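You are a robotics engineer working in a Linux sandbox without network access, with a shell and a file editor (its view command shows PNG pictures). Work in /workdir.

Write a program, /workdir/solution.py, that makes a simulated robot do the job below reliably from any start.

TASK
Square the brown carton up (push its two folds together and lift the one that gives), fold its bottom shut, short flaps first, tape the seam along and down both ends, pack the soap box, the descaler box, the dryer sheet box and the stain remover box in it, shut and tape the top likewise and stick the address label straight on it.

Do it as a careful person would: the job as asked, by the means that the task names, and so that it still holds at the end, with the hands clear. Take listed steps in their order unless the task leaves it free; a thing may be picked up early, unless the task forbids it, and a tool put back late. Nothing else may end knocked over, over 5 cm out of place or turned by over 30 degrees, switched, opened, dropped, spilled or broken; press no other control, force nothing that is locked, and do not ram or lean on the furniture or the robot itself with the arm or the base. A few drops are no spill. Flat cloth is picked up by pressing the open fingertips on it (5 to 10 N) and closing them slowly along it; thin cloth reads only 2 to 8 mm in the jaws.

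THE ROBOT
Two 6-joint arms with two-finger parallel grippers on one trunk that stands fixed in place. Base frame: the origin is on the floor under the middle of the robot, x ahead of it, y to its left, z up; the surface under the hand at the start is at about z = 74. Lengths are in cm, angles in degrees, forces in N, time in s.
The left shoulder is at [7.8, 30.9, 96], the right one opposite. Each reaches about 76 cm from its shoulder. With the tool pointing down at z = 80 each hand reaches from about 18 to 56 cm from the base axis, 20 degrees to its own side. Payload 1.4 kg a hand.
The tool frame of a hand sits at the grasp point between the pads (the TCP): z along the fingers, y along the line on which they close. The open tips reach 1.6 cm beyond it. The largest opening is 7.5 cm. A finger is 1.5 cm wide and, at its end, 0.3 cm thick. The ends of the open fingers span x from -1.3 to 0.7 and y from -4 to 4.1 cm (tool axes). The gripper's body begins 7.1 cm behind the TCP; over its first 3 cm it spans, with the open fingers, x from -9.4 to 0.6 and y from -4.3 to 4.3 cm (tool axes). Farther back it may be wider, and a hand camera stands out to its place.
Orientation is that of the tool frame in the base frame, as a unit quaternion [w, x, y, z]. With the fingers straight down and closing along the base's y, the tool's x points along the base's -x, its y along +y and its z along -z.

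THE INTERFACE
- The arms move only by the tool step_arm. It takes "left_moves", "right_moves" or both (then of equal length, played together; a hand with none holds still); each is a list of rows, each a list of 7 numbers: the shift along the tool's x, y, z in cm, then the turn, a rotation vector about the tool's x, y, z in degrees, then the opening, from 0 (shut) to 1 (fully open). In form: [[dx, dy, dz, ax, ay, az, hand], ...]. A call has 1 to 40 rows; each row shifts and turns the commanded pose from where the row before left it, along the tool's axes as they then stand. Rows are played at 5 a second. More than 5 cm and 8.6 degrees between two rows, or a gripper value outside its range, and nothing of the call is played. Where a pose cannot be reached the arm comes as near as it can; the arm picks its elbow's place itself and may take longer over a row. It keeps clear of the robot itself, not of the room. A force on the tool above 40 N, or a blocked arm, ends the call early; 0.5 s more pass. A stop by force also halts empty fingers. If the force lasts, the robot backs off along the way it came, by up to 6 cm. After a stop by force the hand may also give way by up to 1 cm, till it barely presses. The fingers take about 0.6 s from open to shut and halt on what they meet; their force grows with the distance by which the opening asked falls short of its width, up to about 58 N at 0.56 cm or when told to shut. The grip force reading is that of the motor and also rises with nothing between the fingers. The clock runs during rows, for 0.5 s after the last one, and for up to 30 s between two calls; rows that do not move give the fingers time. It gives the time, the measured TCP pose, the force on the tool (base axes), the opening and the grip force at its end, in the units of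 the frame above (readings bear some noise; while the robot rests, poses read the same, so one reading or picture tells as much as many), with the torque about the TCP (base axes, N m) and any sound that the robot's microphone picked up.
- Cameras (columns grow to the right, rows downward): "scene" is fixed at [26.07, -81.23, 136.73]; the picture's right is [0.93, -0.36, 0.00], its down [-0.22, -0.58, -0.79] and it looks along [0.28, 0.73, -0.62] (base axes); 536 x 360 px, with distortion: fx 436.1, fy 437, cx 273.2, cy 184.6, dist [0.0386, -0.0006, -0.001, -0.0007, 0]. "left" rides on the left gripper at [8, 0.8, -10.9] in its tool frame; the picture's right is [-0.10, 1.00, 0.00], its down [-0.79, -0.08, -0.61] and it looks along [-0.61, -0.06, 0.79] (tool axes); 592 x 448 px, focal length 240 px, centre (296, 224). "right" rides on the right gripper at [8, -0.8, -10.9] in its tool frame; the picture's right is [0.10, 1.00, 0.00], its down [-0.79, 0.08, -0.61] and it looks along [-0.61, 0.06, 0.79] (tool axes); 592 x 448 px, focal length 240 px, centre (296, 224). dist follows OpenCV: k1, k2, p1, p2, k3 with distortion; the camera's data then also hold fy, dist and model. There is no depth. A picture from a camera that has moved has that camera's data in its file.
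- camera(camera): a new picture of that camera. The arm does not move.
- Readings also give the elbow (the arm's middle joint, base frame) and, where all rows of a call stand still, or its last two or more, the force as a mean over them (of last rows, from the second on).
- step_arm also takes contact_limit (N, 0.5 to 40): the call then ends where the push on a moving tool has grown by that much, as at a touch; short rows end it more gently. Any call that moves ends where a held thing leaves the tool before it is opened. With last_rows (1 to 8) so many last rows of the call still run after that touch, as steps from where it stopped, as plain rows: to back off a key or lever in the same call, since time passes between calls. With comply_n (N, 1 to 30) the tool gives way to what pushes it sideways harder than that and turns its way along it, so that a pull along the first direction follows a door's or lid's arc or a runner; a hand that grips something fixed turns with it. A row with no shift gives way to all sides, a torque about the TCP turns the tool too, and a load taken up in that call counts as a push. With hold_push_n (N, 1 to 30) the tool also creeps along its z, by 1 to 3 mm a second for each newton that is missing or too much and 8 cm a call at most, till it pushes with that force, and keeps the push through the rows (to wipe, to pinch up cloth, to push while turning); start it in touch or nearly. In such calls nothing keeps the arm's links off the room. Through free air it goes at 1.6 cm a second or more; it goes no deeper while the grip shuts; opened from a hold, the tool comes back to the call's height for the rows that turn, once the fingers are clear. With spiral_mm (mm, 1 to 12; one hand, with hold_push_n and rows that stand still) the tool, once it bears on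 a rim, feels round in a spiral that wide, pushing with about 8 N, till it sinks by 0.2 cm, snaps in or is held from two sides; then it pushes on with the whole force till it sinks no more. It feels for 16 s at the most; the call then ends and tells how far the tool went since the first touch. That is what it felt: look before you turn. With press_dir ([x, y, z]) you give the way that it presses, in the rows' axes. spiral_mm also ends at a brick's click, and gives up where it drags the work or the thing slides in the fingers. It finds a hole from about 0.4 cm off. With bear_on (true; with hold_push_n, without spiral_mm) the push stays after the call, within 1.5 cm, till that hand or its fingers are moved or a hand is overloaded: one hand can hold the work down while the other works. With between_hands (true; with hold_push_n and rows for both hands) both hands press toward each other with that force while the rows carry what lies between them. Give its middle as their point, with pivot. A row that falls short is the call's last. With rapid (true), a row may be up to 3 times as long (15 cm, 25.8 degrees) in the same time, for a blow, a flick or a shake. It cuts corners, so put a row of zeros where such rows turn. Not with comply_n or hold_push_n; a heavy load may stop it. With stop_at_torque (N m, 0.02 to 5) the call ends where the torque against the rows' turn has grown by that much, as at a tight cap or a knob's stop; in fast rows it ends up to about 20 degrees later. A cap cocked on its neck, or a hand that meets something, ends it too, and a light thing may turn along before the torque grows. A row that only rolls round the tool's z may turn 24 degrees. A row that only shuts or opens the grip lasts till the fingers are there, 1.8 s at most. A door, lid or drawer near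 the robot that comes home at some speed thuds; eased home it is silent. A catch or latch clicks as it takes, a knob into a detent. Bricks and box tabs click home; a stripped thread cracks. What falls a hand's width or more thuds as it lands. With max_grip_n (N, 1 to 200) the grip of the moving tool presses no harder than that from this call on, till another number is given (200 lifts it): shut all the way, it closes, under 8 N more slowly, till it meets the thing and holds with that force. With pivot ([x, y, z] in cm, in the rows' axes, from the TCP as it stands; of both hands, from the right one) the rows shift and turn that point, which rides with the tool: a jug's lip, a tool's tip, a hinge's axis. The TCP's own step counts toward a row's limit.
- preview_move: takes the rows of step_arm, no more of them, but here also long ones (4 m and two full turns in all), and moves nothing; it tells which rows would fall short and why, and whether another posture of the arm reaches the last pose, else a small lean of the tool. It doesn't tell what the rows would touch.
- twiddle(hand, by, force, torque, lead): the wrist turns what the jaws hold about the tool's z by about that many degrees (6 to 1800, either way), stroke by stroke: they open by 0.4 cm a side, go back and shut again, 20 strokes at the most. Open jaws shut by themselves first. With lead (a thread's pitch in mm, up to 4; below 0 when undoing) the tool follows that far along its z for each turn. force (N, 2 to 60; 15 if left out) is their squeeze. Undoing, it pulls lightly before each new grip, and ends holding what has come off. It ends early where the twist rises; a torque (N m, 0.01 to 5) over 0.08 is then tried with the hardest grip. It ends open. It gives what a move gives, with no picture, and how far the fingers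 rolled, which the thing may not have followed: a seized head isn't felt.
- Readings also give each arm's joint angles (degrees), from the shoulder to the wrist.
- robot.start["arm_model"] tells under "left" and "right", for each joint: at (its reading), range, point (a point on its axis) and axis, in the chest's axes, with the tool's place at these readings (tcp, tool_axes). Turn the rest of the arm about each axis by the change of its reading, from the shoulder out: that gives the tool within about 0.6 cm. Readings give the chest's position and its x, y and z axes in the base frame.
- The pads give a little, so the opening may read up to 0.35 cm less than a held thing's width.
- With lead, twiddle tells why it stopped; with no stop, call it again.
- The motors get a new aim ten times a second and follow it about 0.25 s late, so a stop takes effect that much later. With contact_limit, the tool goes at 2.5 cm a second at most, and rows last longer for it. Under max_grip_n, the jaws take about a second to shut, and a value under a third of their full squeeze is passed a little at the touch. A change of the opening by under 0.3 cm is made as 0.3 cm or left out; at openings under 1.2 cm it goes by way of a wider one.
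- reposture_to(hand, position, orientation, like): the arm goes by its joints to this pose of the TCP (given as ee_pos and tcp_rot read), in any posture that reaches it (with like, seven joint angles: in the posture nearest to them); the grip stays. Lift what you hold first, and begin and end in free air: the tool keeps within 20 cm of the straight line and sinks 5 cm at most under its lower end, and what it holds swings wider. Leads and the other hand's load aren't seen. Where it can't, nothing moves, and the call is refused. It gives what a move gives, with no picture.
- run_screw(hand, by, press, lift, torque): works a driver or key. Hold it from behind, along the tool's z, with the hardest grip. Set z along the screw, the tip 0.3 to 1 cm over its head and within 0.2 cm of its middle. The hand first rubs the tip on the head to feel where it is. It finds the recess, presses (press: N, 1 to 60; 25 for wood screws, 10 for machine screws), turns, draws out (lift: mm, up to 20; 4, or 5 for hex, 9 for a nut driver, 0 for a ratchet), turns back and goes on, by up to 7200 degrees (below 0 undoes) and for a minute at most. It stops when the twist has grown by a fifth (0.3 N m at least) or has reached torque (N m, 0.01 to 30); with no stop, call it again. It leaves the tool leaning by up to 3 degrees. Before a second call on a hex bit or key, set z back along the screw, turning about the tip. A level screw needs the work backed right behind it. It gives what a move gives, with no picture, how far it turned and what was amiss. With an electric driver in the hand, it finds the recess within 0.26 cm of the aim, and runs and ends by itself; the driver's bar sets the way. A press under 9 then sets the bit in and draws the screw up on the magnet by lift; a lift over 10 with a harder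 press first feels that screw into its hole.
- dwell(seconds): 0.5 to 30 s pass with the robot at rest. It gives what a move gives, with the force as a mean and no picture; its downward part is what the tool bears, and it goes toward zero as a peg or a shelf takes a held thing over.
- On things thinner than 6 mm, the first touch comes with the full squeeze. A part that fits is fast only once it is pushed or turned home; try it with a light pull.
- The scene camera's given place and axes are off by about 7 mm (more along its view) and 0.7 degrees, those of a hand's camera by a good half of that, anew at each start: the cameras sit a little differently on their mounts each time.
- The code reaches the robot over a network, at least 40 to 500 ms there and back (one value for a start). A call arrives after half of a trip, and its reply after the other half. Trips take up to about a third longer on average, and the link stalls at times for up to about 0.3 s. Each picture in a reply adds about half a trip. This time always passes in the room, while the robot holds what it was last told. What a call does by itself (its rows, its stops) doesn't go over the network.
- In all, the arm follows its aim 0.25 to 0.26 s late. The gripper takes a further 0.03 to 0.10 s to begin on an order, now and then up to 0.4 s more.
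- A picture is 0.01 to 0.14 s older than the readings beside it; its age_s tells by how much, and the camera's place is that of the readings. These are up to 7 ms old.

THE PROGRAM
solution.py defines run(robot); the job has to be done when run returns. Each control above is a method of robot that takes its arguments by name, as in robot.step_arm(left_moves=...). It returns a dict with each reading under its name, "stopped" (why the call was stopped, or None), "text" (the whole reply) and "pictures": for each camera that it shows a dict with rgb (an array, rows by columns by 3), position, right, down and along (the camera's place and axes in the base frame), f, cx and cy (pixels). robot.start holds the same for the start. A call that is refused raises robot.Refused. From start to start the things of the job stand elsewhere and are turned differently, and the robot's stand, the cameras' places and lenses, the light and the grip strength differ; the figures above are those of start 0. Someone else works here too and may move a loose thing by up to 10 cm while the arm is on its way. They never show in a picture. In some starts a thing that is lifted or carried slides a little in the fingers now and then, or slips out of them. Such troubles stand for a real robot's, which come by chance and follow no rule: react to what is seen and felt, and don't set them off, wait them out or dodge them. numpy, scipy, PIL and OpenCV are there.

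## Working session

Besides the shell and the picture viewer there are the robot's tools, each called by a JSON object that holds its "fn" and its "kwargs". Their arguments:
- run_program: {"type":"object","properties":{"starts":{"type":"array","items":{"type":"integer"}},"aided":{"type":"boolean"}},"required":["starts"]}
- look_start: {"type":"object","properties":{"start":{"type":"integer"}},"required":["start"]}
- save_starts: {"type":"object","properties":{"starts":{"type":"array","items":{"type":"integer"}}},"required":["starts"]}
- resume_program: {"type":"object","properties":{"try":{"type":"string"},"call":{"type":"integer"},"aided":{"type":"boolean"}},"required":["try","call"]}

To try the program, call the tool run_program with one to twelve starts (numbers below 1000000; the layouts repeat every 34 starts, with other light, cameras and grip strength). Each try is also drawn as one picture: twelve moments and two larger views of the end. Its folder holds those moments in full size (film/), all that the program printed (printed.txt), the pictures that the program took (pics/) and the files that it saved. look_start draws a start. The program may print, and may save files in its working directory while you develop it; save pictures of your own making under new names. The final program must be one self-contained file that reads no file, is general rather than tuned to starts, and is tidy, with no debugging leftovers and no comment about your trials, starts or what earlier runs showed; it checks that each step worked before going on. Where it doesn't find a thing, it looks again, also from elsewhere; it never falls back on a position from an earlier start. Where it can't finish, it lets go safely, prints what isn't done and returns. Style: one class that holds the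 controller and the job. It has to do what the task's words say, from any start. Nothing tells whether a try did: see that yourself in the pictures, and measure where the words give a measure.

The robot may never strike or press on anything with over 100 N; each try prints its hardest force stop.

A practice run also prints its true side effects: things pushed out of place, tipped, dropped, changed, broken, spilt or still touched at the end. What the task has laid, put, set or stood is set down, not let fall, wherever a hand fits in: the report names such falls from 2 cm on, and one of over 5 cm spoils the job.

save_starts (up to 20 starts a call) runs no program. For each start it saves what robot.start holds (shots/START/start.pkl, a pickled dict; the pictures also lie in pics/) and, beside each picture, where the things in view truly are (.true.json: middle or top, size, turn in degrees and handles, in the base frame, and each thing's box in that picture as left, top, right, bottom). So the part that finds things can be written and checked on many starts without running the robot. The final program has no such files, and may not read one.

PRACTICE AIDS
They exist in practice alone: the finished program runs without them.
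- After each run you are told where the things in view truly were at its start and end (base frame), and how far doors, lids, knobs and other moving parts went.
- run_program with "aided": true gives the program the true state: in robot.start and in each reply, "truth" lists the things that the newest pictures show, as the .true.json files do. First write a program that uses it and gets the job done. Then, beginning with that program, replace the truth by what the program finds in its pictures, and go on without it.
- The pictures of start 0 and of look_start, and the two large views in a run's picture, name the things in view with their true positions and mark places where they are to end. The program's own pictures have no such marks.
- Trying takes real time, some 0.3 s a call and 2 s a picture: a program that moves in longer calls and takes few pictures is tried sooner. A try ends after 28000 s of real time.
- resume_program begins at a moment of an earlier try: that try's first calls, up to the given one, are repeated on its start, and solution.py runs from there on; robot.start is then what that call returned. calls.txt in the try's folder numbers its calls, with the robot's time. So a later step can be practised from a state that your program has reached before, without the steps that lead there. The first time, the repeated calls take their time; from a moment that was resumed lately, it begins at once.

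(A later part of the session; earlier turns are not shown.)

```bash
cd /workdir && sed -n 520,1004p src/e_job.py
```

```text
        self.release_gun()

    def bring_gun(self, arrival):
        """Move the gun, close over the table and changing grips as needed, to where arrival is cheapest; it ends in the hand."""
        for attempt in range(12):
            way = self.plan_gun_way(arrival)
            grip, aims = way[0][0], []
            self.trace('gun way ' + ' '.join(f'{g}:{pose}' for (g, pose), (h, _) in zip(way, way[1:] + [(-1, 0)]) if g != h))
            if not self.grasp_gun(GUN_GRIPS[grip]):
                continue
            leg = list(takewhile(lambda held: held[0] == grip, way))
            for _, pose in leg:
                self.set_gun(*pose)
                aims.append(self.over_table(0.3, 0.7) if grip else self.over_table(2.5))
            try:
                self.move(right=aims, point=self.roller, step=2.5, turn=5, wait=1)
            except Lost:
                self.find_gun()
                continue
            if len(leg) == len(way):
                return
            self.lay_gun_down()
        raise RuntimeError('the tape gun could not be taken')

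    def take_gun(self):
        """Bring the gun beside the carton's right end and stand it up there, in front of that wall."""
        start = self.at(-HALF_LONG - 6.5, 0, -4), working_gun(heading(self.axes[:, 0]), 6)

        def arrival(grip, pose):
            if grip or (norm(self.on_gun(GUN_BALLS[:, :3], pose=pose)[0][:, :2] - self.spot) - GUN_BALLS[:, 3]).min() < 16:
                return np.inf
            return 0.3 * abs(wrap(pose[2] - heading(start[1][:, 2]))) + 0.3 * norm((self.on_gun(GUN_GRIPS[0][0], pose=pose)[0] - start[0])[:2])

        for attempt in range(4):
            self.bring_gun(arrival)
            for name in GUN_PARTS:
                del self.obstacles[name]
            try:
                self.move(right=self.over_table(5), point=self.roller, step=2)
                return self.travel(RIGHT, *self.gun_aim(*start), point=self.roller, speed=0.7)
            except Lost:
                self.find_gun()
        raise RuntimeError('the tape gun could not be held')

    def put_gun_down(self):
        self.travel(RIGHT, *self.over_table(5), point=self.roller, speed=0.7)
        self.lay_gun_down()

    def roll(self, *way):
        """Lead the roller through (u, w, lean, push along u, push down), making good what the tape holds back."""
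        for u, w, lean, along, onto in way:
            goal, push = self.at(u, 0, LID + w), self.axes[:, 0] * along - Z * onto
            free = np.eye(3) - np.outer(push, push) / max(push @ push, 1e-9)
            self.drag = free @ self.drag
            for attempt in range(3):
                aim = self.gun_aim(goal + self.drag, working_gun(heading(self.axes[:, 0]), lean), push)
                self.move(right=aim, point=self.roller, step=0.8, wait=1)
                error = free @ (goal - self.tip(RIGHT, self.roller))
                self.drag = np.clip(self.drag + 0.7 * error, -3, 3)
                if norm(error) < 0.6:
                    break

    def hold_long_flaps(self):
        """See to it that the left hand holds both long flaps shut."""
        for attempt in range(4):
            if norm(self.tip(LEFT) - self.at(HOLD, 0, 0.9)) < 3:
                if self.see_seam():
                    return
                self.move(left=[(self.tip(LEFT) + Z, self.axes @ down(180, 42)), (self.at(8, 0, 9), None, 1)], step=2)
                self.see_carton([LEFT], flaps=[TENT[2:], SHUT[2:]])
            self.travel(LEFT, self.at(8, 0, 10), self.axes @ down(180, 42), 1)
            self.press_long_flaps(0)
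        raise RuntimeError('the long flaps did not shut')

    def tape(self):
        """Tape the upper seam, if need be again and pressing harder, until one strip covers it and both ends."""
        for attempt in range(5):
            try:
                whole = self.tape_seam(min(attempt, 2))
            except RuntimeError as trouble:
                self.trace(f'TROUBLE {trouble}')
                self.free_hands(LEFT, RIGHT)
                self.find_gun()
                whole = False
            if self.see_tape() and (whole or attempt > 2):
                return
        raise RuntimeError('the tape does not cover the seam and both ends')

    def tape_seam(self, harder):
        """Roll tape up the right end, along the seam and down the left end. False if it tore on the way."""
        beside = self.need(LEFT, [(0.15 * abs(yaw - 132) + 0.1 * abs(tilt - 60), self.axes @ down(yaw, tilt, -60))
                                  for yaw in (132, 140, 148, 156) for tilt in (60, 66)],
                           lambda axes: [(self.at(7, -5.6, w), axes, 0) for w in (4, 0.8)], ('carton', 'arm'))
        wall, side, top = HALF_LONG + 1.45, 6.5 + harder, 10 + 2 * harder
        self.take_gun()
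        self.hold_long_flaps()
        self.drag, self.heard = ZERO, ''
        for force in (side, side + 1.5, side + 3):
            self.roll((-wall - 1, -4.7, 4, 0, 0), (-wall, -4.7, 4, force, 0), (-wall, -3, 7, force, 0))
            if 'rip' in self.heard:
                break
        else:
            raise RuntimeError('the tape did not stick')
        self.roll((-wall, -1.5, 15, force, 0), (-wall, -1, 18, 1, 0), (-wall, 2.2, 25, 0, 0), (-9.8, 2.2, 25, 0, 0),
                  (-9.8, 1.3, 25, 0, top - 1), (-7.5, 1.3, 25, 0, top), (-5, 1.3, 25, 0, top))
        self.move(left=[(self.at(HOLD, 0, 1.2), self.axes @ down(180, 42)), (self.at(9.5, 0, 2.4), None), (self.at(17, -2, 3.5), None, 0)], step=2)
        self.travel(LEFT, self.at(7, -5.6, 4), beside)
        self.move(left=[(self.at(7, -5.6, 1.5), None), pushing(LEFT, self.at(7, -5.6, 0.8), beside, -14 * Z, max_lag=11)], step=1, wait=1)
        self.roll((-1, 1.3, 36, 0, top), (3, 1.3, 44, 0, top), (7, 1.3, 48, 0, top), (9.7, 1.3, 48, 0, top - 1), (9.9, 1.3, 48, 0, 2),
                  (wall + 0.7, 1, 48, 0, 0), (wall + 0.7, -1.2, 48, 0, 0), *[(wall, w, 48, -side, 0) for w in (-1.2, -2.5, -3.8, -5)])
        self.drag, whole = ZERO, 'snap' not in self.heard
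        self.roll((wall, -5, 48, -1, 0), (wall + 2, -5, 48, 0, 0), (wall + 10, -4, 42, 0, 0), (wall + 7, 2, 40, 0, 0), (wall - 2, 5, 35, 0, 0))
        self.move(left=[(self.at(7, -5.6, 2.6), beside), (self.at(12, -10, 6), None)])
        self.put_gun_down()
        self.trace(f'tape [whole {whole}')
        return whole

    # ------------------------------------------------------------------ turning over

    def carry(self, way, overhang=0):
        """Take the carton between the fingertips, by its short walls, and lead it through the states
        (middle between the tips, yaw, turn of the hands about that line, squeeze, push down)."""
        sides, tools, fix = {LEFT: 1, RIGHT: -1}, {}, {LEFT: ZERO, RIGHT: ZERO}

        def place(hand, middle, yaw, out=0):
            under = max(0, -sides[hand] * overhang)  # under a wall that leans over, the tip sits higher and comes from farther out
            rise = 0.06 * under + max(0, 1.5 * (out - 1.5))
            return middle + rot(Z, yaw) @ X * sides[hand] * (HALF_LONG + 0.7 + out + sin(under) * (rise + out)) + Z * rise

        def hold(hand, tool, middle, yaw, turn, squeeze=0, weight=0, out=0):
            p, axes = place(hand, middle, yaw, out), rot(Z, yaw) @ rot(X, turn) @ tool
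            if squeeze:
                p, axes = pushing(hand, p, axes, -rot(Z, yaw) @ X * sides[hand] * squeeze - Z * weight / 2, max_lag=12)
            return p + fix[hand] * bool(squeeze), axes, 0

        def go(*states, wait=0):
            self.move(**{hand: [hold(hand, tools[hand], *state) for state in states] for hand in sides}, step=1, turn=4, wait=wait)
            middle, yaw = states[-1][:2]
            for hand in sides:
                error = place(hand, middle, yaw) - self.tip(hand)
                fix[hand] = np.clip(fix[hand] + 0.5 * rot(Z, yaw) @ (error @ rot(Z, yaw) * vec(0, 1, 1)), -2, 2)

        first, last = (*way[0][:3], 0, 0), (*way[-1][:3], 0, 0)
        for hand, side in sides.items():
            options = [(0.05 * abs(lean - 42) + 0.03 * abs(ahead) + 0.02 * abs(roll),
                        rot(Y, side * (lean - 0.7 * side * overhang)) @ rot(X, -ahead) @ down(-90, 0, roll))
                       for lean in (42, 34, 50, 58) for ahead in (0, 15, -15, 30, 45, 60) for roll in (0, -25, 25, -50, 50)]
            tests = [(*first, 4), (*last, 4)] + way[::-1]
            tools[hand] = self.choose(hand, options, lambda tool: (hold(hand, tool, *state) for state in tests),
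                                      ignore=('carton', 'arm'), room=min(2.5, way[0][0][2] - TABLE - 0.3))
            if tools[hand] is None:
                raise RuntimeError(f'the {hand} hand cannot reach the side of the carton')
        for hand in sides:
            self.travel(hand, *hold(hand, tools[hand], *first, 4))
        go((*first, 1.5), first, (*first[:3], 2), wait=1)
        for state in way:
            go(state, wait=1)
        go(last, (*last, 1.5), (*last, 4))

    def shift(self, place, yaw, height):
        """Set the carton down at another place and heading, holding it at this height."""
        start, end, start_yaw = vec(*self.centre[:2], TABLE + height), vec(*place, TABLE + height), heading(self.axes[:, 0])
        way = [(start + (end - start) * t + Z * lift, start_yaw + (yaw - start_yaw) * t, 0, 6)
               for t, lift in ((0, 0), (0.05, 0.7), (0.5, 0.7), (1, 0.7), (1, 0))]
        self.carry(way)
        self.set_carton(vec(*place, self.centre[2]), rot(Z, yaw - start_yaw) @ self.axes)
        self.see_carton()

    def turn_over(self):
        """Lift the carton by the rim of its open end, so that it swings round and hangs with that end up."""
        self.shift(self.spot, FOLD_YAW, 11.5)
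        rim = 3.9
        for attempt in range(3):
            yaw, start = heading(self.axes[:, 0]), self.centre + self.axes[:, 2] * (rim if self.upper == OPEN else -rim)
            lowest = CARD + HALF_HIGH + rim
            way = [(start, yaw, -25, 4), (start, yaw, -25, 7)]
            way += [(vec(*(start + (vec(*self.spot, 0) - start) * t)[:2], TABLE + height), yaw + (FOLD_YAW - yaw) * t, 40 * t - 25, 7, push)
                    for t, height, push in ((0.3, 10.5, 0), (0.6, 12.5, 0), (1, 15, 0), (1, 15, 0), (1, 12, 0), (1, lowest + 0.8, 0), (1, lowest, 2))]
            self.carry(way)
            self.set_carton(vec(*self.spot, TABLE + lowest - rim), rot(Z, FOLD_YAW), upper=OPEN, lower=SHUT)
            self.see_how_it_lies()
            if self.upper == OPEN and self.axes[2, 2] > 0.5:
                return
        raise RuntimeError('the carton did not turn over')

    # ------------------------------------------------------------------ the boxes

    def set_box(self, name, place, yaw, size=None):
        if size is not None:
            self.sizes[name] = size
        self.obstacles[name] = (vec(*place[:2], TABLE + self.sizes[name][2] / 2), rot(Z, yaw), self.sizes[name] / 2)

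    def box_grips(self, packing):
        """Ways to take a box: (cost, (tip's place along the box, tilt, its heading, misalignment, lean across))."""
        if packing:
            return [(0, (-2.3, -23, turn, 0, 0)) for turn in (0, 180)]
        return [(0.03 * abs(tilt - 10) + 0.3 * abs(along) + 0.004 * skew**2 + 0.008 * lean**2, (along, tilt, turn, skew, lean))
                for along in (0.5, -1.5, 2) for tilt in (10, 25, 40, 53) for turn in (0, 180)
                for skew in (0, 15, -15, 30, -30) for lean in (0, 12, -12, 24, -24)]

    def box_poses(self, name, centre, frame, grip):
        """Tip poses above and at a box, and the box's pose in the hand once the jaws have aligned it."""
        along, tilt, turn, skew, lean = grip
        _, width, height = self.sizes[name]
        held = frame @ rot(Z, turn + skew) @ rot(X, lean)
        axes = held @ down(0, tilt)
        rise = max(1.6, height - 2, 0.6 + 0.03 * tilt) + 0.02 * abs(lean)
        tip = centre + frame @ rot(Z, turn) @ X * along + Z * (rise - height / 2)
        opening = min(1, (width + 2.2 + 0.06 * (abs(skew) + abs(lean))) / 7.5)
        back = Z * 7 if tilt < 30 else Z * 5 - 4 * axes[:, 2]
        return [(tip + back, axes, opening), (tip, axes, opening)], (axes.T @ (centre - tip) * vec(1, 0, 1), axes.T @ held)

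    def plan_grasp(self, hand, name, packing=False, pose=None, prefer=None):
        centre, frame = pose or self.obstacles[name][:2]
        return self.choose(hand, [(cost - (grip == prefer), grip) for cost, grip in self.box_grips(packing)],
                           lambda grip: self.box_poses(name, centre, frame, grip)[0][::-1], ignore=(name, 'arm'), room=0.6)

    def take_box(self, hand, name, packing=False):
        """Grasp and lift a box. Returns its pose in the hand, or None if that did not work."""
        grip = None
        for look in range(4):
            grip = self.plan_grasp(hand, name, packing, prefer=grip)
            if grip is None:
                return None
            (above, at), (offset, turn) = self.box_poses(name, *self.obstacles[name][:2], grip)
            if look and norm(self.tip(hand) - above[0]) < 5.5 and norm(turn_between(self.aim(hand)[1], above[1])) < 35:
                break
            self.travel(hand, *self.need(hand, [(1, above), (0, (above[0] + 3 * Z, *above[1:]))], lambda pose: [pose], (name, 'arm')))
            self.see_box(hand, name)
        self.travel(hand, *above)
        self.reach(hand, (at[0] + 0.45 * (above[0] - at[0]),), at)
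        self.grip(hand, 0, max_grip_n=BOX_GRIP)
        self.move(**{hand: [(at[0] + 3 * Z, None), (above[0], None)]}, step=2)
        if abs(self.gap(hand) - self.sizes[name][1]) > 0.7:
            if self.reading[hand + '_gripper_force'] > 4 and self.gap(hand) > 1:
                self.move(**{hand: (at[0], None)}, step=2)
            self.grip(hand, 1)
            self.move(**{hand: above[:2]}, step=2)
            self.find_box(name)
            return None
        del self.obstacles[name]
        self.load[hand] = np.array([[*(TIP + offset + turn[:, 0] * side * 2), 3.2] for side in (-1, 1)])
        return offset, turn

    def drop_pose(self, held, centre, frame, opening=0):
        axes = frame @ held[1].T
        return centre - axes @ held[0], axes, opening

    def let_go(self, hand, name, spare):
        self.load[hand] = EMPTY
        self.move(**{hand: (None, None, (self.sizes[name][1] + spare) / 7.5)}, wait=3)

    def move_box(self, hand, name, places):
        """Take a box to the best of the (cost, (x, y, yaw)) places that is free."""
        held = self.take_box(hand, name)
        if held is None:
            return False
        height, opening = TABLE + self.sizes[name][2] / 2 + 0.3, min(1, (self.sizes[name][1] + 2) / 7.5)

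        def poses(place):
            return [self.drop_pose(held, vec(*place[:2], height + rise), rot(Z, place[2]), opening) for rise in (0, 7)]

        place = self.choose(hand, [(cost, (x, y, yaw + turn)) for cost, (x, y, yaw) in places for turn in (0, 180)],
                            poses, ignore=('table', 'arm'), room=1)
        if place is None:
            raise RuntimeError(f'there is no free place for the {name}')
        at, above = poses(place)
        self.travel(hand, *above[:2])
        self.reach(hand, at[:2])
        self.let_go(hand, name, 2)
        self.set_box(name, place, place[2])
        self.move(**{hand: (above[0] + 2 * Z, None)}, step=2)
        return True

    def outline_of(self, name, pose=None):
        """Points round a box's foot."""
        centre, axes = pose or self.obstacles[name][:2]
        return centre + (FOOT * self.sizes[name] / 2) @ axes.T

    def needed_space(self):
        """Blocks of the space in which the carton is squared up, moved and turned."""
        yaw, u = heading(self.axes[:, 0]), self.axes[:, 0]
        start, goal = vec(*self.centre[:2], TABLE) + 7.5 * u, vec(*self.spot, TABLE)
        space = [(start + 13 * u, rot(Z, yaw), vec(4.5, 5, 9))] + [(goal, rot(Z, a), vec(12.5, 10, 9)) for a in (FOLD_YAW, TAPE_YAW)]
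        space.append((vec(*self.folding_spot[:2], TABLE), rot(Z, FOLD_YAW), vec(14.5, 10, 9)))
        for t in np.linspace(0, 1, 5):
            middle, frame = start + (vec(*self.lying_spot, TABLE) - start) * t, rot(Z, yaw + (FOLD_YAW - yaw) * t)
            space += [(middle, frame, vec(11.5, 13.4, 9)), (middle + 13 * frame[:, 0], frame, vec(4.5, 4.5, 9))]
        return space

    def free_places(self, name, xs, ys, yaws, keep_off=()):
        """(cost, place) for the places on the bare table that leave room round the box."""
        places, others = [], [box for other, box in self.obstacles.items() if other != name]
        for place in ((x, y, yaw) for x in xs for y in ys for yaw in yaws if x > self.table_edge + 5):
            foot = self.outline_of(name, (vec(*place[:2], TABLE + 0.5), rot(Z, place[2])))
            room = box_distance(foot, *others).min()
            if room > 1.5 and foot[:, 0].min() > self.table_edge + 1 and (not keep_off or box_distance(foot, *keep_off).min() > 1):
                places.append((0.6 * max(0, 4 - room)**2 + 0.3 * max(0, self.table_edge + 9 - place[0]), place))
        return places

    def grasp_cost(self, hand, name, packing=False, pose=None):
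        self.plan_grasp(hand, name, packing, pose)
        return self.chosen_cost

    def clear_space(self):
        """Set aside the boxes that are in the way, or that the standing carton would put out of reach."""
        space, flat = self.needed_space(), self.obstacles['carton']
        standing = (vec(*self.spot, TABLE + 9), np.eye(3), vec(8, 11, 9))
        for attempt in range(16):
            self.obstacles['carton'] = standing
            waiting = [name for name in BOXES if box_distance(self.outline_of(name), *space).min() < 0
                       or (self.obstacles[name][0][1] < 0 and min(self.grasp_cost(hand, name) for hand in OTHER) > 6)]
            self.obstacles['carton'] = flat
            if not waiting:
                return
            cost, hand, name = min((self.grasp_cost(hand, name) + 4 * (hand == RIGHT), hand, name) for hand in OTHER for name in waiting)
            here = self.obstacles[name][0]
            places = self.free_places(name, range(26, 58, 3), range(-2, 40, 3), range(-60, 61, 30), space)
            self.fetch(hand, name, lambda: self.move_box(hand, name, [(cost + 0.03 * norm(place[:2] - here[:2]), place) for cost, place in places]))
        raise RuntimeError('the boxes could not be set aside')

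    def fetch(self, hand, name, action):
        """Do something with a box; if it has left the fingers on the way, find it again."""
        self.park(OTHER[hand])
        try:
            action()
        except RuntimeError:
            if len(self.load[hand]) == 0 or self.gap(hand) > 3:
                raise
            self.load[hand] = EMPTY
            self.grip(hand, 1)
            self.find_box(name)

    def handover_places(self, name):
        """Places beside the carton from which the right hand can take a box for packing."""
        places = []
        for cost, place in self.free_places(name, range(26, 53, 3), range(-6, 10, 3), (-30, -45, -15, 0, 15)):
            pose = (vec(*place[:2], TABLE + self.sizes[name][2] / 2), rot(Z, place[2]))
            if self.grasp_cost(RIGHT, name, True, pose) < 2.5:
                places.append((cost + self.chosen_cost + 0.05 * abs(place[1]), place))
        return places

    def put_in(self, name, end, side):
        """Lower a box into one quarter of the carton, the hand leaning towards the carton's middle."""
        held = self.take_box(RIGHT, name, packing=True)
        if held is None:
            return
        _, width, height = self.sizes[name]
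        along = self.axes @ rot(Z, 90 + 90 * end)

        def pose(u, v, rise, lean):
            frame = along @ rot(X, -lean * side * end)
            corner = self.centre + self.axes @ vec(u * end, v * side, 0)
            corner[2] = TABLE + FLOOR + rise
            return self.drop_pose(held, corner + frame @ vec(0, -side * end * width / 2, height / 2), frame)[:2]

        edge, lean = (0.2, 2) if side > 0 else (1.4, 20)
        way = [pose(3.2, -width / 2, 18.5, -14 * side), pose(3.2, 0.8 * (side > 0) - width / 2, 8, -3 * side), pose(5.1, edge, 5, lean), pose(5.1, edge, 0.4, lean)]
        self.travel(RIGHT, *way[0])
        self.move(right=way[1:], step=1.2, turn=5, wait=1)
        self.let_go(RIGHT, name, 0.9)
        self.move(right=way[-2::-1], step=1.5, turn=5)
        self.see_carton()

    def pack(self):
        slots = dict(zip(BOXES, [(1, -1), (1, 1), (-1, -1), (-1, 1)]))
        for attempt in range(30):
            waiting = [name for name in BOXES if name in self.obstacles]
            if not waiting:
                return
            ready = [name for name in waiting if self.obstacles[name][0][1] < 12 and self.grasp_cost(RIGHT, name, True) < 4]
            if ready:
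                self.fetch(RIGHT, ready[0], lambda: self.put_in(ready[0], *slots[ready[0]]))
                continue
            cost, hand, name = min((self.grasp_cost(hand, name) + 4 * (hand == RIGHT) + 0.5 * waiting.index(name), hand, name)
                                   for hand in OTHER for name in waiting)
            self.fetch(hand, name, lambda: self.move_box(hand, name, self.handover_places(name)))
        raise RuntimeError('not all boxes could be packed')

    def park(self, hand):
        p, axes = PARKED[hand]
        if norm(self.tip(hand) - p) > 3:
            self.travel(hand, p, axes, 1)

    # ------------------------------------------------------------------ the label

    def set_label(self, x, y, yaw):
        self.label = (vec(x, y, TABLE + LABEL_HEIGHT), yaw)
        self.obstacles['feeder'] = (self.label[0] + rot(Z, yaw) @ FEEDER[0], rot(Z, yaw), FEEDER[1])

    def take_label(self):
        """Pinch the end of the label that stands out of the feeder and peel it off."""
        goal, laid = self.at(LABEL[0] / 2 - 1.6, LABEL_SIDE, LID + 1), self.axes @ rot(Z, 180)
        options = [(0.1 * abs(pitch - 25) + 0.05 * abs(swing), rot(Y, pitch) @ rot(Z, swing) @ down(0, 90, roll))
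                   for pitch in (25, 32, 40, 50) for swing in (0, 20, -20, 40, -40) for roll in (90, -90)]

        def on_label(x, z=0):
            return self.label[0] + rot(Z, self.label[1]) @ vec(x + 1.6 - LABEL[0] / 2, 0, z)

        def poses(tool):
            axes = rot(Z, self.label[1]) @ tool
            return [(on_label(0) - 4 * axes[:, 2], axes, 0.45), (on_label(0), axes, 0.45), (goal, laid @ tool, 0)]

        self.label_tool = self.need(LEFT, options, poses, ignore=('feeder', 'carton', 'arm'))
        for look in range(3):
            before = poses(self.label_tool)[0]
            self.travel(LEFT, *before)
            self.see_label()
            if norm(poses(self.label_tool)[0][0] - self.tip(LEFT)) < 2:
                break
        self.reach(LEFT, *poses(self.label_tool)[:2], step=1)
        self.grip(LEFT, 0, max_grip_n=200)
        self.move(left=[(on_label(x, z), None) for x, z in ((-1, 1), (-4, 3), (-9, 10))], step=1)
        self.load[LEFT] = np.array([[*(TIP + self.label_tool.T @ vec(*p)), 3.8] for p in ((3, 0, -1.5), (6, 0, -4.5))])

    def stick_label(self):
        """Let the label's free end down on the lid, lay the rest and press it on all over."""
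        axes, free = self.axes @ rot(Z, 180) @ self.label_tool, LABEL[0] - 1.6

        def held(rise, back=0):
            return self.at(np.sqrt(free**2 - min(rise, 7)**2) - LABEL[0] / 2 + back, LABEL_SIDE, LID + rise), axes

        options = [(0.02 * abs(tilt - 30) + 0.01 * abs(yaw + 30), self.axes @ down(yaw, tilt))
                   for tilt in (15, 30, 45) for yaw in range(-120, 1, 30)]
        tool = self.choose(RIGHT, options, lambda axes: [(self.at(u, LABEL_SIDE, w), axes, 0) for u, w in ((-13, 6), (5, 1))],
                           ignore=('carton', 'arm'))

        def dab(u, v, opening):
            above = (self.at(u, LABEL_SIDE + v, LID + 1.3), tool, opening)
            return [above, (*pushing(RIGHT, self.at(u, LABEL_SIDE + v, LID + 0.1), tool, -7 * Z), opening)] + [(None, None)] * 2 + [above]

        self.travel(RIGHT, self.at(-13, LABEL_SIDE, 6), tool, 0)
        self.travel(LEFT, *held(11))
        self.load[LEFT] = EMPTY
        self.move(left=[held(rise) for rise in (7, 5.5, 4, 2.5, 1.5)], step=0.8, wait=1)
        self.move(right=[(self.at(-5, LABEL_SIDE, 4), None)] + dab(-4.8, 0, 0) + dab(-3.2, 0, 0) + dab(-1.6, 0, 0)[:-1], step=1)
        self.move(left=(*held(1.6), 0.2), wait=2)
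        self.move(left=[held(1.6, 3), held(3, 8)], step=1)
        self.move(left=held(8, 14))
        self.move(right=dab(-1.6, 0, 0)[-1:] + [p for u in np.arange(0, 5, 1.6) for p in dab(u, 0, 0)], step=1.2)
        self.move(right=(self.at(-12, LABEL_SIDE, 10), None))

    def return_gun(self):
        def arrival(grip, pose):
            return 0 if norm((pose - self.gun_home)[:2]) < 1.5 and abs(wrap(pose[2] - self.gun_home[2])) < 8 else np.inf

        self.bring_gun(arrival)
        self.lay_gun_down()
        for hand in OTHER:
            self.park(hand)

    def free_hands(self, *hands):
        """Let go and draw back from the work."""
        for hand in hands:
            if len(self.load[hand]) and hand == RIGHT and 'handle' not in self.obstacles:
                self.put_gun_down()
            elif self.clearance(hand, self.joints(hand), self.command[hand][2], ('arm',)) < 1.5:
                self.move(**{hand: (self.tip(hand), self.pose(hand)[1], max(0.4, self.command[hand][2]))}, wait=1)
                self.move(**{hand: (self.tip(hand) + (6 * Z - 4 * self.pose(hand)[1][:, 2]) * (self.tip(hand)[2] < 100), None)}, step=2)

    def work(self):
        """Do the job step by step. Where a step fails, let go and tell what is left."""
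        shut = [self.fold_flaps, self.turn_for_taping, self.fold_near_flap, self.shut_far_flap]
        job = {'square the carton up': [self.survey, self.clear_space, self.square_up],
               'fold its bottom shut': [self.bring_to_work_spot, self.stand_up, *shut],
               'tape its bottom': [self.tape],
               'pack the boxes': [self.turn_over, self.pack],
               'fold its top shut': shut,
               'tape its top': [self.tape],
               'stick the label on': [self.take_label, self.stick_label],
               'put the tape gun back': [self.return_gun]}
        for index, steps in enumerate(job.values()):
            try:
                for step in steps:
                    step()
            except RuntimeError as trouble:
                print(f'Stopped because {trouble}. Not done: {", ".join(list(job)[index:])}.')
                with suppress(RuntimeError):
                    self.free_hands(LEFT, RIGHT)
                return
        print('The carton is packed, taped and labelled.')


def run(robot):
    Packer(robot).work()
```

```bash
cd /workdir && cat dev/harness.py
```

```text
"""Development harness: logging, checkpoints, truth in place of vision, mock robot."""
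import sys,os,pickle,glob,time,traceback,inspect
sys.path.insert(0,'/workdir/dev')
import job
from job import *
from scipy.optimize import least_squares
np.set_printoptions(precision=1,suppress=True,linewidth=220)
SKIP=('robot','reading','T','random')
import builtins
LOG=[None]
def print(*a):
    if LOG[0]: builtins.print(*a,file=LOG[0],flush=True)
    else: builtins.print(*a)
def carton_truth(T,lastn=None):
    M={'':(0,-7.6,0),'back wall':(0,7.6,0),'left wall':(10.65,0,0),'right wall':(-10.65,0,0)}
    for e,k in(('bottom',-1),('top',1)):
        M.update({f'front {e} flap':(0,-7.5,5.05*k),f'back {e} flap':(0,7.5,5.05*k),f'left {e} flap':(10.6,0,4.7*k),f'right {e} flap':(-10.6,0,4.7*k)})
    ns=[t['n'] for n,t in T.items() if n.startswith('brown carton') and 'inside' not in n]
    ok=[k for k in ns if ns.count(k)>=4]
    if not ok: return None
    nn=max(ok); a,b=[],[]
    for k,m in M.items():
        t=T.get(('brown carton '+k).strip())
        if t and t['n']>=nn: a.append(m); b.append(t['pivot'] if 'flap' in k else t['centre'])
    a,b=np.array(a),np.array(b); sh0=0
    for k,f in(('left wall',1),('right wall',1),('back wall',-1)):
        t=T.get('brown carton '+k)
        if t and t['n']>=nn: sh0=np.radians(t['now']-90)*f
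    def model(sh): q=a.copy(); q[:,0]+=a[:,1]*np.sin(sh); q[:,1]*=np.cos(sh); return q
    q=model(sh0); R0=Rotation.align_vectors(b-b.mean(0),q-q.mean(0))[0]
    res=lambda x:np.r_[(x[3:6]+Rotation.from_rotvec(x[:3]).apply(model(x[6]))-b).ravel(),(x[6]-sh0)*(30 if sh0 else .05)]
    x=least_squares(res,np.r_[R0.as_rotvec(),b.mean(0),sh0]).x; R=Rotation.from_rotvec(x[:3]).as_matrix()
    fl={''.join(w[0] if w!='bottom' else 'B' for w in n.split()[2:-1]):t['now'] for n,t in sorted(T.items()) if t['n']>=nn and n.endswith('flap')}
    return x[3:6],R,-np.degrees(x[6]),fl,nn
def flat_truth(T):
    """centre and heading of u (to the left) of the flat carton"""
    M={'':(0,7.5),'back wall':(0,-7.5),'left wall':(0,10.5),'right wall':(0,-10.5)}
    for e,k in(('bottom',-1),('top',1)):
        M.update({f'front {e} flap':(8.9*k,7.5),f'back {e} flap':(8.9*k,-7.5),f'left {e} flap':(8.5*k,10.5),f'right {e} flap':(8.5*k,-10.5)})
    a,b=[],[]
    for k,m in M.items():
        t=T.get(('brown carton '+k).strip())
        if t: a.append(complex(*m)); b.append(complex(*t['centre'][:2]))
    a,b=np.array(a),np.array(b); r=((b-b.mean())*np.conj(a-a.mean())).sum(); r/=abs(r); c=b.mean()-r*a.mean()
    return vec(c.real,c.imag,TABLE+0.5),np.degrees(np.angle(r))+90
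def thing_truth(T,name):
    if name=='carton': c,y=flat_truth(T); return vec(*c[:2],y)
    t=T.get({'gun':'red tape gun','label':'address label'}.get(name,name))
    if t is None: return np.full(3,np.nan)
    return vec(*(t['handles'][0]+rot(Z,t['yaw'])@ROLL if name=='gun' else t['centre'])[:2],t['yaw']+90*(name=='label'))
def belief(p,name):
    if name=='carton': return vec(*p.centre[:2],heading(p.axes[:,0]))
    if name=='gun': return p.gun.copy()
    if name=='label': c,y=p.label; return vec(*c[:2],y)
    c,R,_=p.obstacles[name]; return vec(*c[:2],heading(R[:,0]))
def thing_error(p,T,name):
    e=belief(p,name)-thing_truth(T,name); e[2]=wrap(e[2],180); return e
def survey_report(p,T):
    return ' '.join(f'{n[:4]}{thing_error(p,T,n)}' for n in('carton','gun','label',*BOXES))+f" edge {p.table_edge:.0f} back {p.obstacles['back'][0][0]-20:.0f} left {p.obstacles['left'][0][1]-20:.0f}"
class Proxy:
    def __init__(s,robot,n=0):
        s.r=robot; s.n=n; s.start=robot.start; s.T={}; s.Refused=robot.Refused; s.note(robot.start); s.mock=type(robot).__name__=='Mock'; s.t0=time.time()
    def note(s,r):
        for t in r.get('truth',[]): s.T[t['name']]=dict(t,n=s.n)
    def carton(s):
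        c=carton_truth(s.T)
        if c is None or c[4]!=s.n: return ''
        p,R,sk,fl,_=c
        return f' C{p} y{heading(R[:,0]):.0f} uz{np.degrees(np.arcsin(R[2,0])):.0f} w{heading((np.cross(R[:,0],Z)@R[:,2],R[2,2])):.0f} sk{sk:.0f} '+' '.join(f'{k}{v:.0f}' for k,v in fl.items() if abs(v)>2.5 and not 88.5<v<91.5)
    def where(s):
        return '/'.join(f'{f.function}:{f.lineno}' for f in inspect.stack(0)[2:] if f.filename.endswith('job.py') and f.function not in('play','move','run','<lambda>','work'))[:60]
    def camera(s,camera):
        r=s.r.camera(camera=camera); s.n+=1; s.note(r)
        if not s.mock:
            with open('shots.pkl','ab') as o: pickle.dump(dict(n=s.n,camera=camera,where=s.where(),T=s.T,state=s.p.state(),reading={k:v for k,v in s.p.reading.items() if k not in('pictures','truth')},pic=r['pictures'][camera]),o)
        return r
    def step_arm(s,**kw):
        p=s.p; warn=''; aim=dict(p.command)
        for h in OTHER:
            P,R,g=aim[h]
            for row in kw.get(h+'_moves',[]): P,R,g=P+R@row[:3],R@spin(row[3:6]),row[6]
            aim[h]=(P,R,g)
        old_aim=p.command; p.command=aim
        try: return s.step2(kw)
        finally: p.command=old_aim
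    def step2(s,kw):
        p=s.p; warn=''
        for h in OTHER:
            if h+'_moves' in kw:
                m=inverse(h,*p.command[h][:2])
                if m[1]<3: warn+=f' !!{h} margin {m[1]:.0f} {m[0]}'
                if s.mock:
                    c=p.clearance(h,m[0],p.command[h][2],ignore=list(p.obstacles)+['table'])
                    if c<0:
                        a,ra=p.balls(h,m[0],p.command[h][2]); b,rb=p.balls(OTHER[h],p.joints(OTHER[h]),p.command[OTHER[h]][2])
                        D=norm(a[:,None]-b[None])-ra[:,None]-rb; i,j=np.unravel_index(D.argmin(),D.shape)
                        warn+=f' !!{h} arms {D.min():.1f} ball {i}/{len(a)} {a[i]} vs {j}/{len(b)} trunk {min((box_distance(a,t)-ra).min() for t in TRUNK):.1f}'
        r=s.r.step_arm(**kw); s.n+=1; s.note(r); old=p.reading; p.reading=r
        o=f'#{s.n} {s.where()}'
        for h in OTHER:
            if h+'_moves' in kw: o+=f' {h[0].upper()}{p.tip(h)} e{norm(p.read_pose(h)[0]-p.command[h][0]):.1f} F{norm(p.force(h)):.0f} g{p.gap(h):.2f}'
        extra={k:v for k,v in r.items() if not k.startswith(('left_','right_','chest')) and k not in('t','text','truth','pictures','arm_model','stops so far') and 'joints allow' not in k and v}
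        for l in r['text'].split('\n'):
            if 'leant' in l: warn+=' !!'+l
        if 'label' in o and not s.mock:
            t=s.T['address label']; warn+=f" LAB{'?' if t['n']<s.n else ''}{vec(*t['centre'])} y{t['yaw']:.0f} t{t['tilt']} z{t['foot_top_z']} {t['size']}"
        if not s.mock:
            print(o+s.carton()+warn,str(extra)[:200] if extra else '')
            with open('log.pkl','ab') as f: pickle.dump((s.n,dict(p.command),p.errors.mean,{k:v for k,v in r.items() if k!='pictures'}),f)
        elif warn:
            key=s.where().split(':')[0]
            if key!=getattr(s,'lastkey',''): print(o+warn)
            s.lastkey=key
        return r
PUSH=job.pushing
class Mock:
    mock=True
    class Refused(Exception): pass
    def __init__(s,n):
        from viz import truth
        s.start=pickle.load(open(f'/workdir/shots/{n%34}/start.pkl','rb')); s.start['truth']=list(truth(n).values()); s.rows=0; s.layout=n%34; s.pushes=[]
        def spy(hand,p,axes,*a,**k):
            P,R=PUSH(hand,p,axes,*a,**k); pt=k.get('point',a[2] if len(a)>2 else TIP); s.pushes=s.pushes[-40:]+[(hand,P-R@pt,R,p-axes@pt,axes)]; return P,R
        job.pushing=spy
    def step_arm(s,**k):
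        r={a:b for a,b in s.start.items() if a not in('truth','pictures')}; r['stopped']=None; r['text']=''; r['heard']='rip'
        for h in OTHER:
            p,R,g=s.p.command[h]
            for hh,P1,R1,P0,R0 in s.pushes[::-1]:
                if hh==h and np.abs(R1-R).max()<1e-6 and norm(P1-p)<4: p,R=P0+p-P1,R0; break
            q=Rotation.from_matrix(R).as_quat(); r[h+'_ee_pos']=list(p); r[h+'_tcp_rot']=[q[3],*q[:3]]
            for row in k.get(h+'_moves',[]):
                assert norm(row[:3])<=5 and norm(row[3:6])<=8.6,row
        s.rows+=max(len(k.get(h+'_moves',[])) for h in OTHER)
        return r
    def camera(s,camera): return {'pictures':s.start['pictures']}
class Dev(Packer):
    """truth in place of vision"""
    def __init__(s,robot,load=None):
        px=Proxy(robot); px.p=s
        if px.mock: robot.p=s
        else:
            LOG[0]=open('log.txt','w')
            if not load: pickle.dump({k:v for k,v in robot.start.items()},open('start.pkl','wb'))
        Packer.__init__(s,px)
        if load:
            d=pickle.load(open(load,'rb')); px.n=d.pop('n'); T=d.pop('T'); px.T={**T,**{k:dict(v,n=px.n) for k,v in px.T.items()}} if not px.mock else T
            r=d.pop('reading'); s.__dict__.update(d); s.on_table=np.float32(s.on_table)
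            if px.mock or 'left_ee_pos' not in s.reading: s.reading=r
    def state(s): return {k:v for k,v in s.__dict__.items() if k not in SKIP}
    def save(s,name):
        if s.robot.mock: return
        pickle.dump(dict(s.state(),n=s.robot.n,T=s.robot.T,reading={k:v for k,v in s.reading.items() if k!='pictures'}),open(f'{name}.pkl','wb')); print('CKPT',name,'call',s.robot.n)
    def shoot(s,*cams):
        for c in cams: s.robot.camera(camera=c)
    def true_carton(s):
        p,R,sk,fl,n=carton_truth(s.robot.T)
        if n<s.robot.n-3: print('   stale truth',n)
        for flip in (np.diag([1,1,1]),np.diag([1,-1,-1]),np.diag([-1,-1,1]),np.diag([-1,1,-1])):
            if np.trace(s.axes.T@R@flip)>2: break
        R=R@flip
        return p,heading(R[:,0]),sk*(-flip[0,0]*flip[1,1])
    def trust(s,fit,least):
        s.q=fit.found if fit else 0; return Packer.trust(s,fit,least)
    def fit_carton(s,*a,**k):
        f=Packer.fit_carton(s,*a,**k); s.q=f.found; s.flaps_seen=f.values[4:]
        if f.found<0.6: print('   low carton fit q%.2f'%f.found,f.values)
        return f
    def report_carton(s,before):
        p,yaw,sk=s.true_carton(); print('   saw carton: moved',s.centre-before,'err',s.centre-p,'yaw %.1f skew %.1f'%(wrap(heading(s.axes[:,0])-yaw),s.skew-sk),'flaps',s.flaps_seen,'q%.2f'%s.q)
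    def see_carton(s,hands=(LEFT,RIGHT),skews=(0,),flaps=None,views=None):
        if s.robot.mock:
            for h in hands*(views is None): s.go_and_look(h)
            return []
        b=s.centre; v=Packer.see_carton(s,hands,skews,flaps,views); s.report_carton(b); return v
    def see_how_it_lies(s):
        if s.robot.mock: return s.see_carton()
        b=s.centre; Packer.see_how_it_lies(s); s.report_carton(b)
    def tape_found(s,*a): return vec((1,1,1),(0,0,0)) if s.robot.mock else Packer.tape_found(s,*a)
    def see_seam(s):
        if s.robot.mock: s.set_carton(upper=SHUT); return True
        b=s.centre; r=Packer.see_seam(s); s.report_carton(b); return r
    def glance(s,*c):
        if s.robot.mock: return True
        b=s.centre; r=Packer.glance(s,*c)
        if s.skew>70: print('   saw folds',r,thing_error(s,s.robot.T,'carton'),'q%.2f'%s.q,'offsets',s.errors.mean[:12])
        else: s.report_carton(b)
        return r
    def checked(s,name,f,*a):
        if s.robot.mock: return
        b=belief(s,name); f(s,*a); print('   saw',name,'moved',belief(s,name)-b,'err',thing_error(s,s.robot.T,name),'q%.2f'%s.q)
    def see_label(s): s.checked('label',Packer.see_label)
    def see_gun(s): s.checked('gun',Packer.see_gun)
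    def see_box(s,hand,name): s.checked(name,Packer.see_box,hand,name)
    def look(s,*c):
        return [] if s.robot.mock else Packer.look(s,*c)
    def feel_table(s,h):
        if not s.robot.mock: Packer.feel_table(s,h)
    def survey(s):
        T=s.robot.T
        if not s.robot.mock:
            Packer.survey(s); print('  ',survey_report(s,s.robot.T)); print('   spot',vec(*s.spot),'gun',s.gun,'flat',s.centre,'%.0f'%heading(s.axes[:,0]),'offsets',s.errors.mean[:12]); return
        s.look_round(); c,yaw=flat_truth(T); s.set_carton(c,rot(Z,yaw)@rot(X,-90),FLAT_SKEW,OPEN,OPEN)
        w=pickle.load(open('/workdir/dev/world.pkl','rb'))[s.robot.r.layout]; s.table_edge=5*round(w['edge']/5); g=w['gun']
        if s.robot.r.layout in (23,33): s.table_edge=20
        hy=T['pump housing']['centre'][1] if 'pump housing' in T else {2:56,3:56,16:56,23:36,24:56,25:41,29:46,30:41}[s.robot.r.layout]
        if g[1]>0 or g[2]>35: g=vec(s.table_edge+16,hy-101,10)
        s.set_gun(*(vec(g[0],g[1],0)+rot(Z,g[2])@ROLL)[:2],g[2])
        s.obstacles['back']=(vec(s.table_edge+64,0,TABLE),np.eye(3),vec(20,100,27)); s.obstacles['left']=(vec(s.table_edge+30,min(50,hy-6)+20,TABLE),np.eye(3),vec(30,20,7))
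        s.on_table=np.float32((GRID[...,0]>s.table_edge)&(GRID[...,1]>s.gun[1]-16)); s.gun_home=s.gun; s.choose_spot(); print('   edge',s.table_edge,'spot',vec(*s.spot),'gun',s.gun,'flat',s.centre,'%.0f'%heading(s.axes[:,0]))
        for n in BOXES: s.set_box(n,T[n]['centre'],T[n]['yaw'])
        s.set_label(*thing_truth(T,'label'))
    def gap(s,h):
        if not s.robot.mock: return Packer.gap(s,h)
        f=inspect.stack(0)[1].function
        return 2.2 if 'gun' in f else BOXES[inspect.stack(0)[1].frame.f_locals['name']][1] if 'box' in f else 0.3
    def choose(s,hand,options,poses,*a,**k):
        o=Packer.choose(s,hand,options,poses,*a,**k)
        if inspect.stack(0)[2].function not in('grasp_cost','<listcomp>','pack') and (s.verbose or s.chosen_cost>4): print('   chose',inspect.stack(0)[1].function,inspect.stack(0)[2].function,hand,'cost %.1f'%s.chosen_cost,'base',[round(c,2) for c,x in options if x is o])
        return o
    verbose=False
    def far_flap_angle(s): return Packer.far_flap_angle(s)
    def trace(s,t):
        if not s.robot.mock or 'TROUBLE' in t or 'gun way' in t: print('      ',t)
    def move_box(s,hand,name,places):
        a=s.obstacles[name][0]; r=Packer.move_box(s,hand,name,places); (s.robot.mock and s.chosen_cost<2) or print('   moved',name[:4],hand[0],a[:2],'->',s.obstacles[name][0][:2],len(places),'c%.1f'%s.chosen_cost); return r
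def stages(p,names,a=0,b=99):
    for i,n in list(enumerate(names))[a:b]:
        p.save(n+'2'*(n in names[:i]))
        if not p.robot.mock: print('==',n)
        try: getattr(p,n)()
        except RuntimeError as e:
            print('FAILED',n,e); p.robot.mock or builtins.print('FAILED',n,e); return False
    p.save('end'); return True
ALL=['survey','clear_space','square_up','bring_to_work_spot','stand_up','fold_flaps','turn_for_taping','fold_near_flap','shut_far_flap','tape','turn_over','pack','fold_flaps','turn_for_taping','fold_near_flap','shut_far_flap','tape','take_label','stick_label','return_gun']
```

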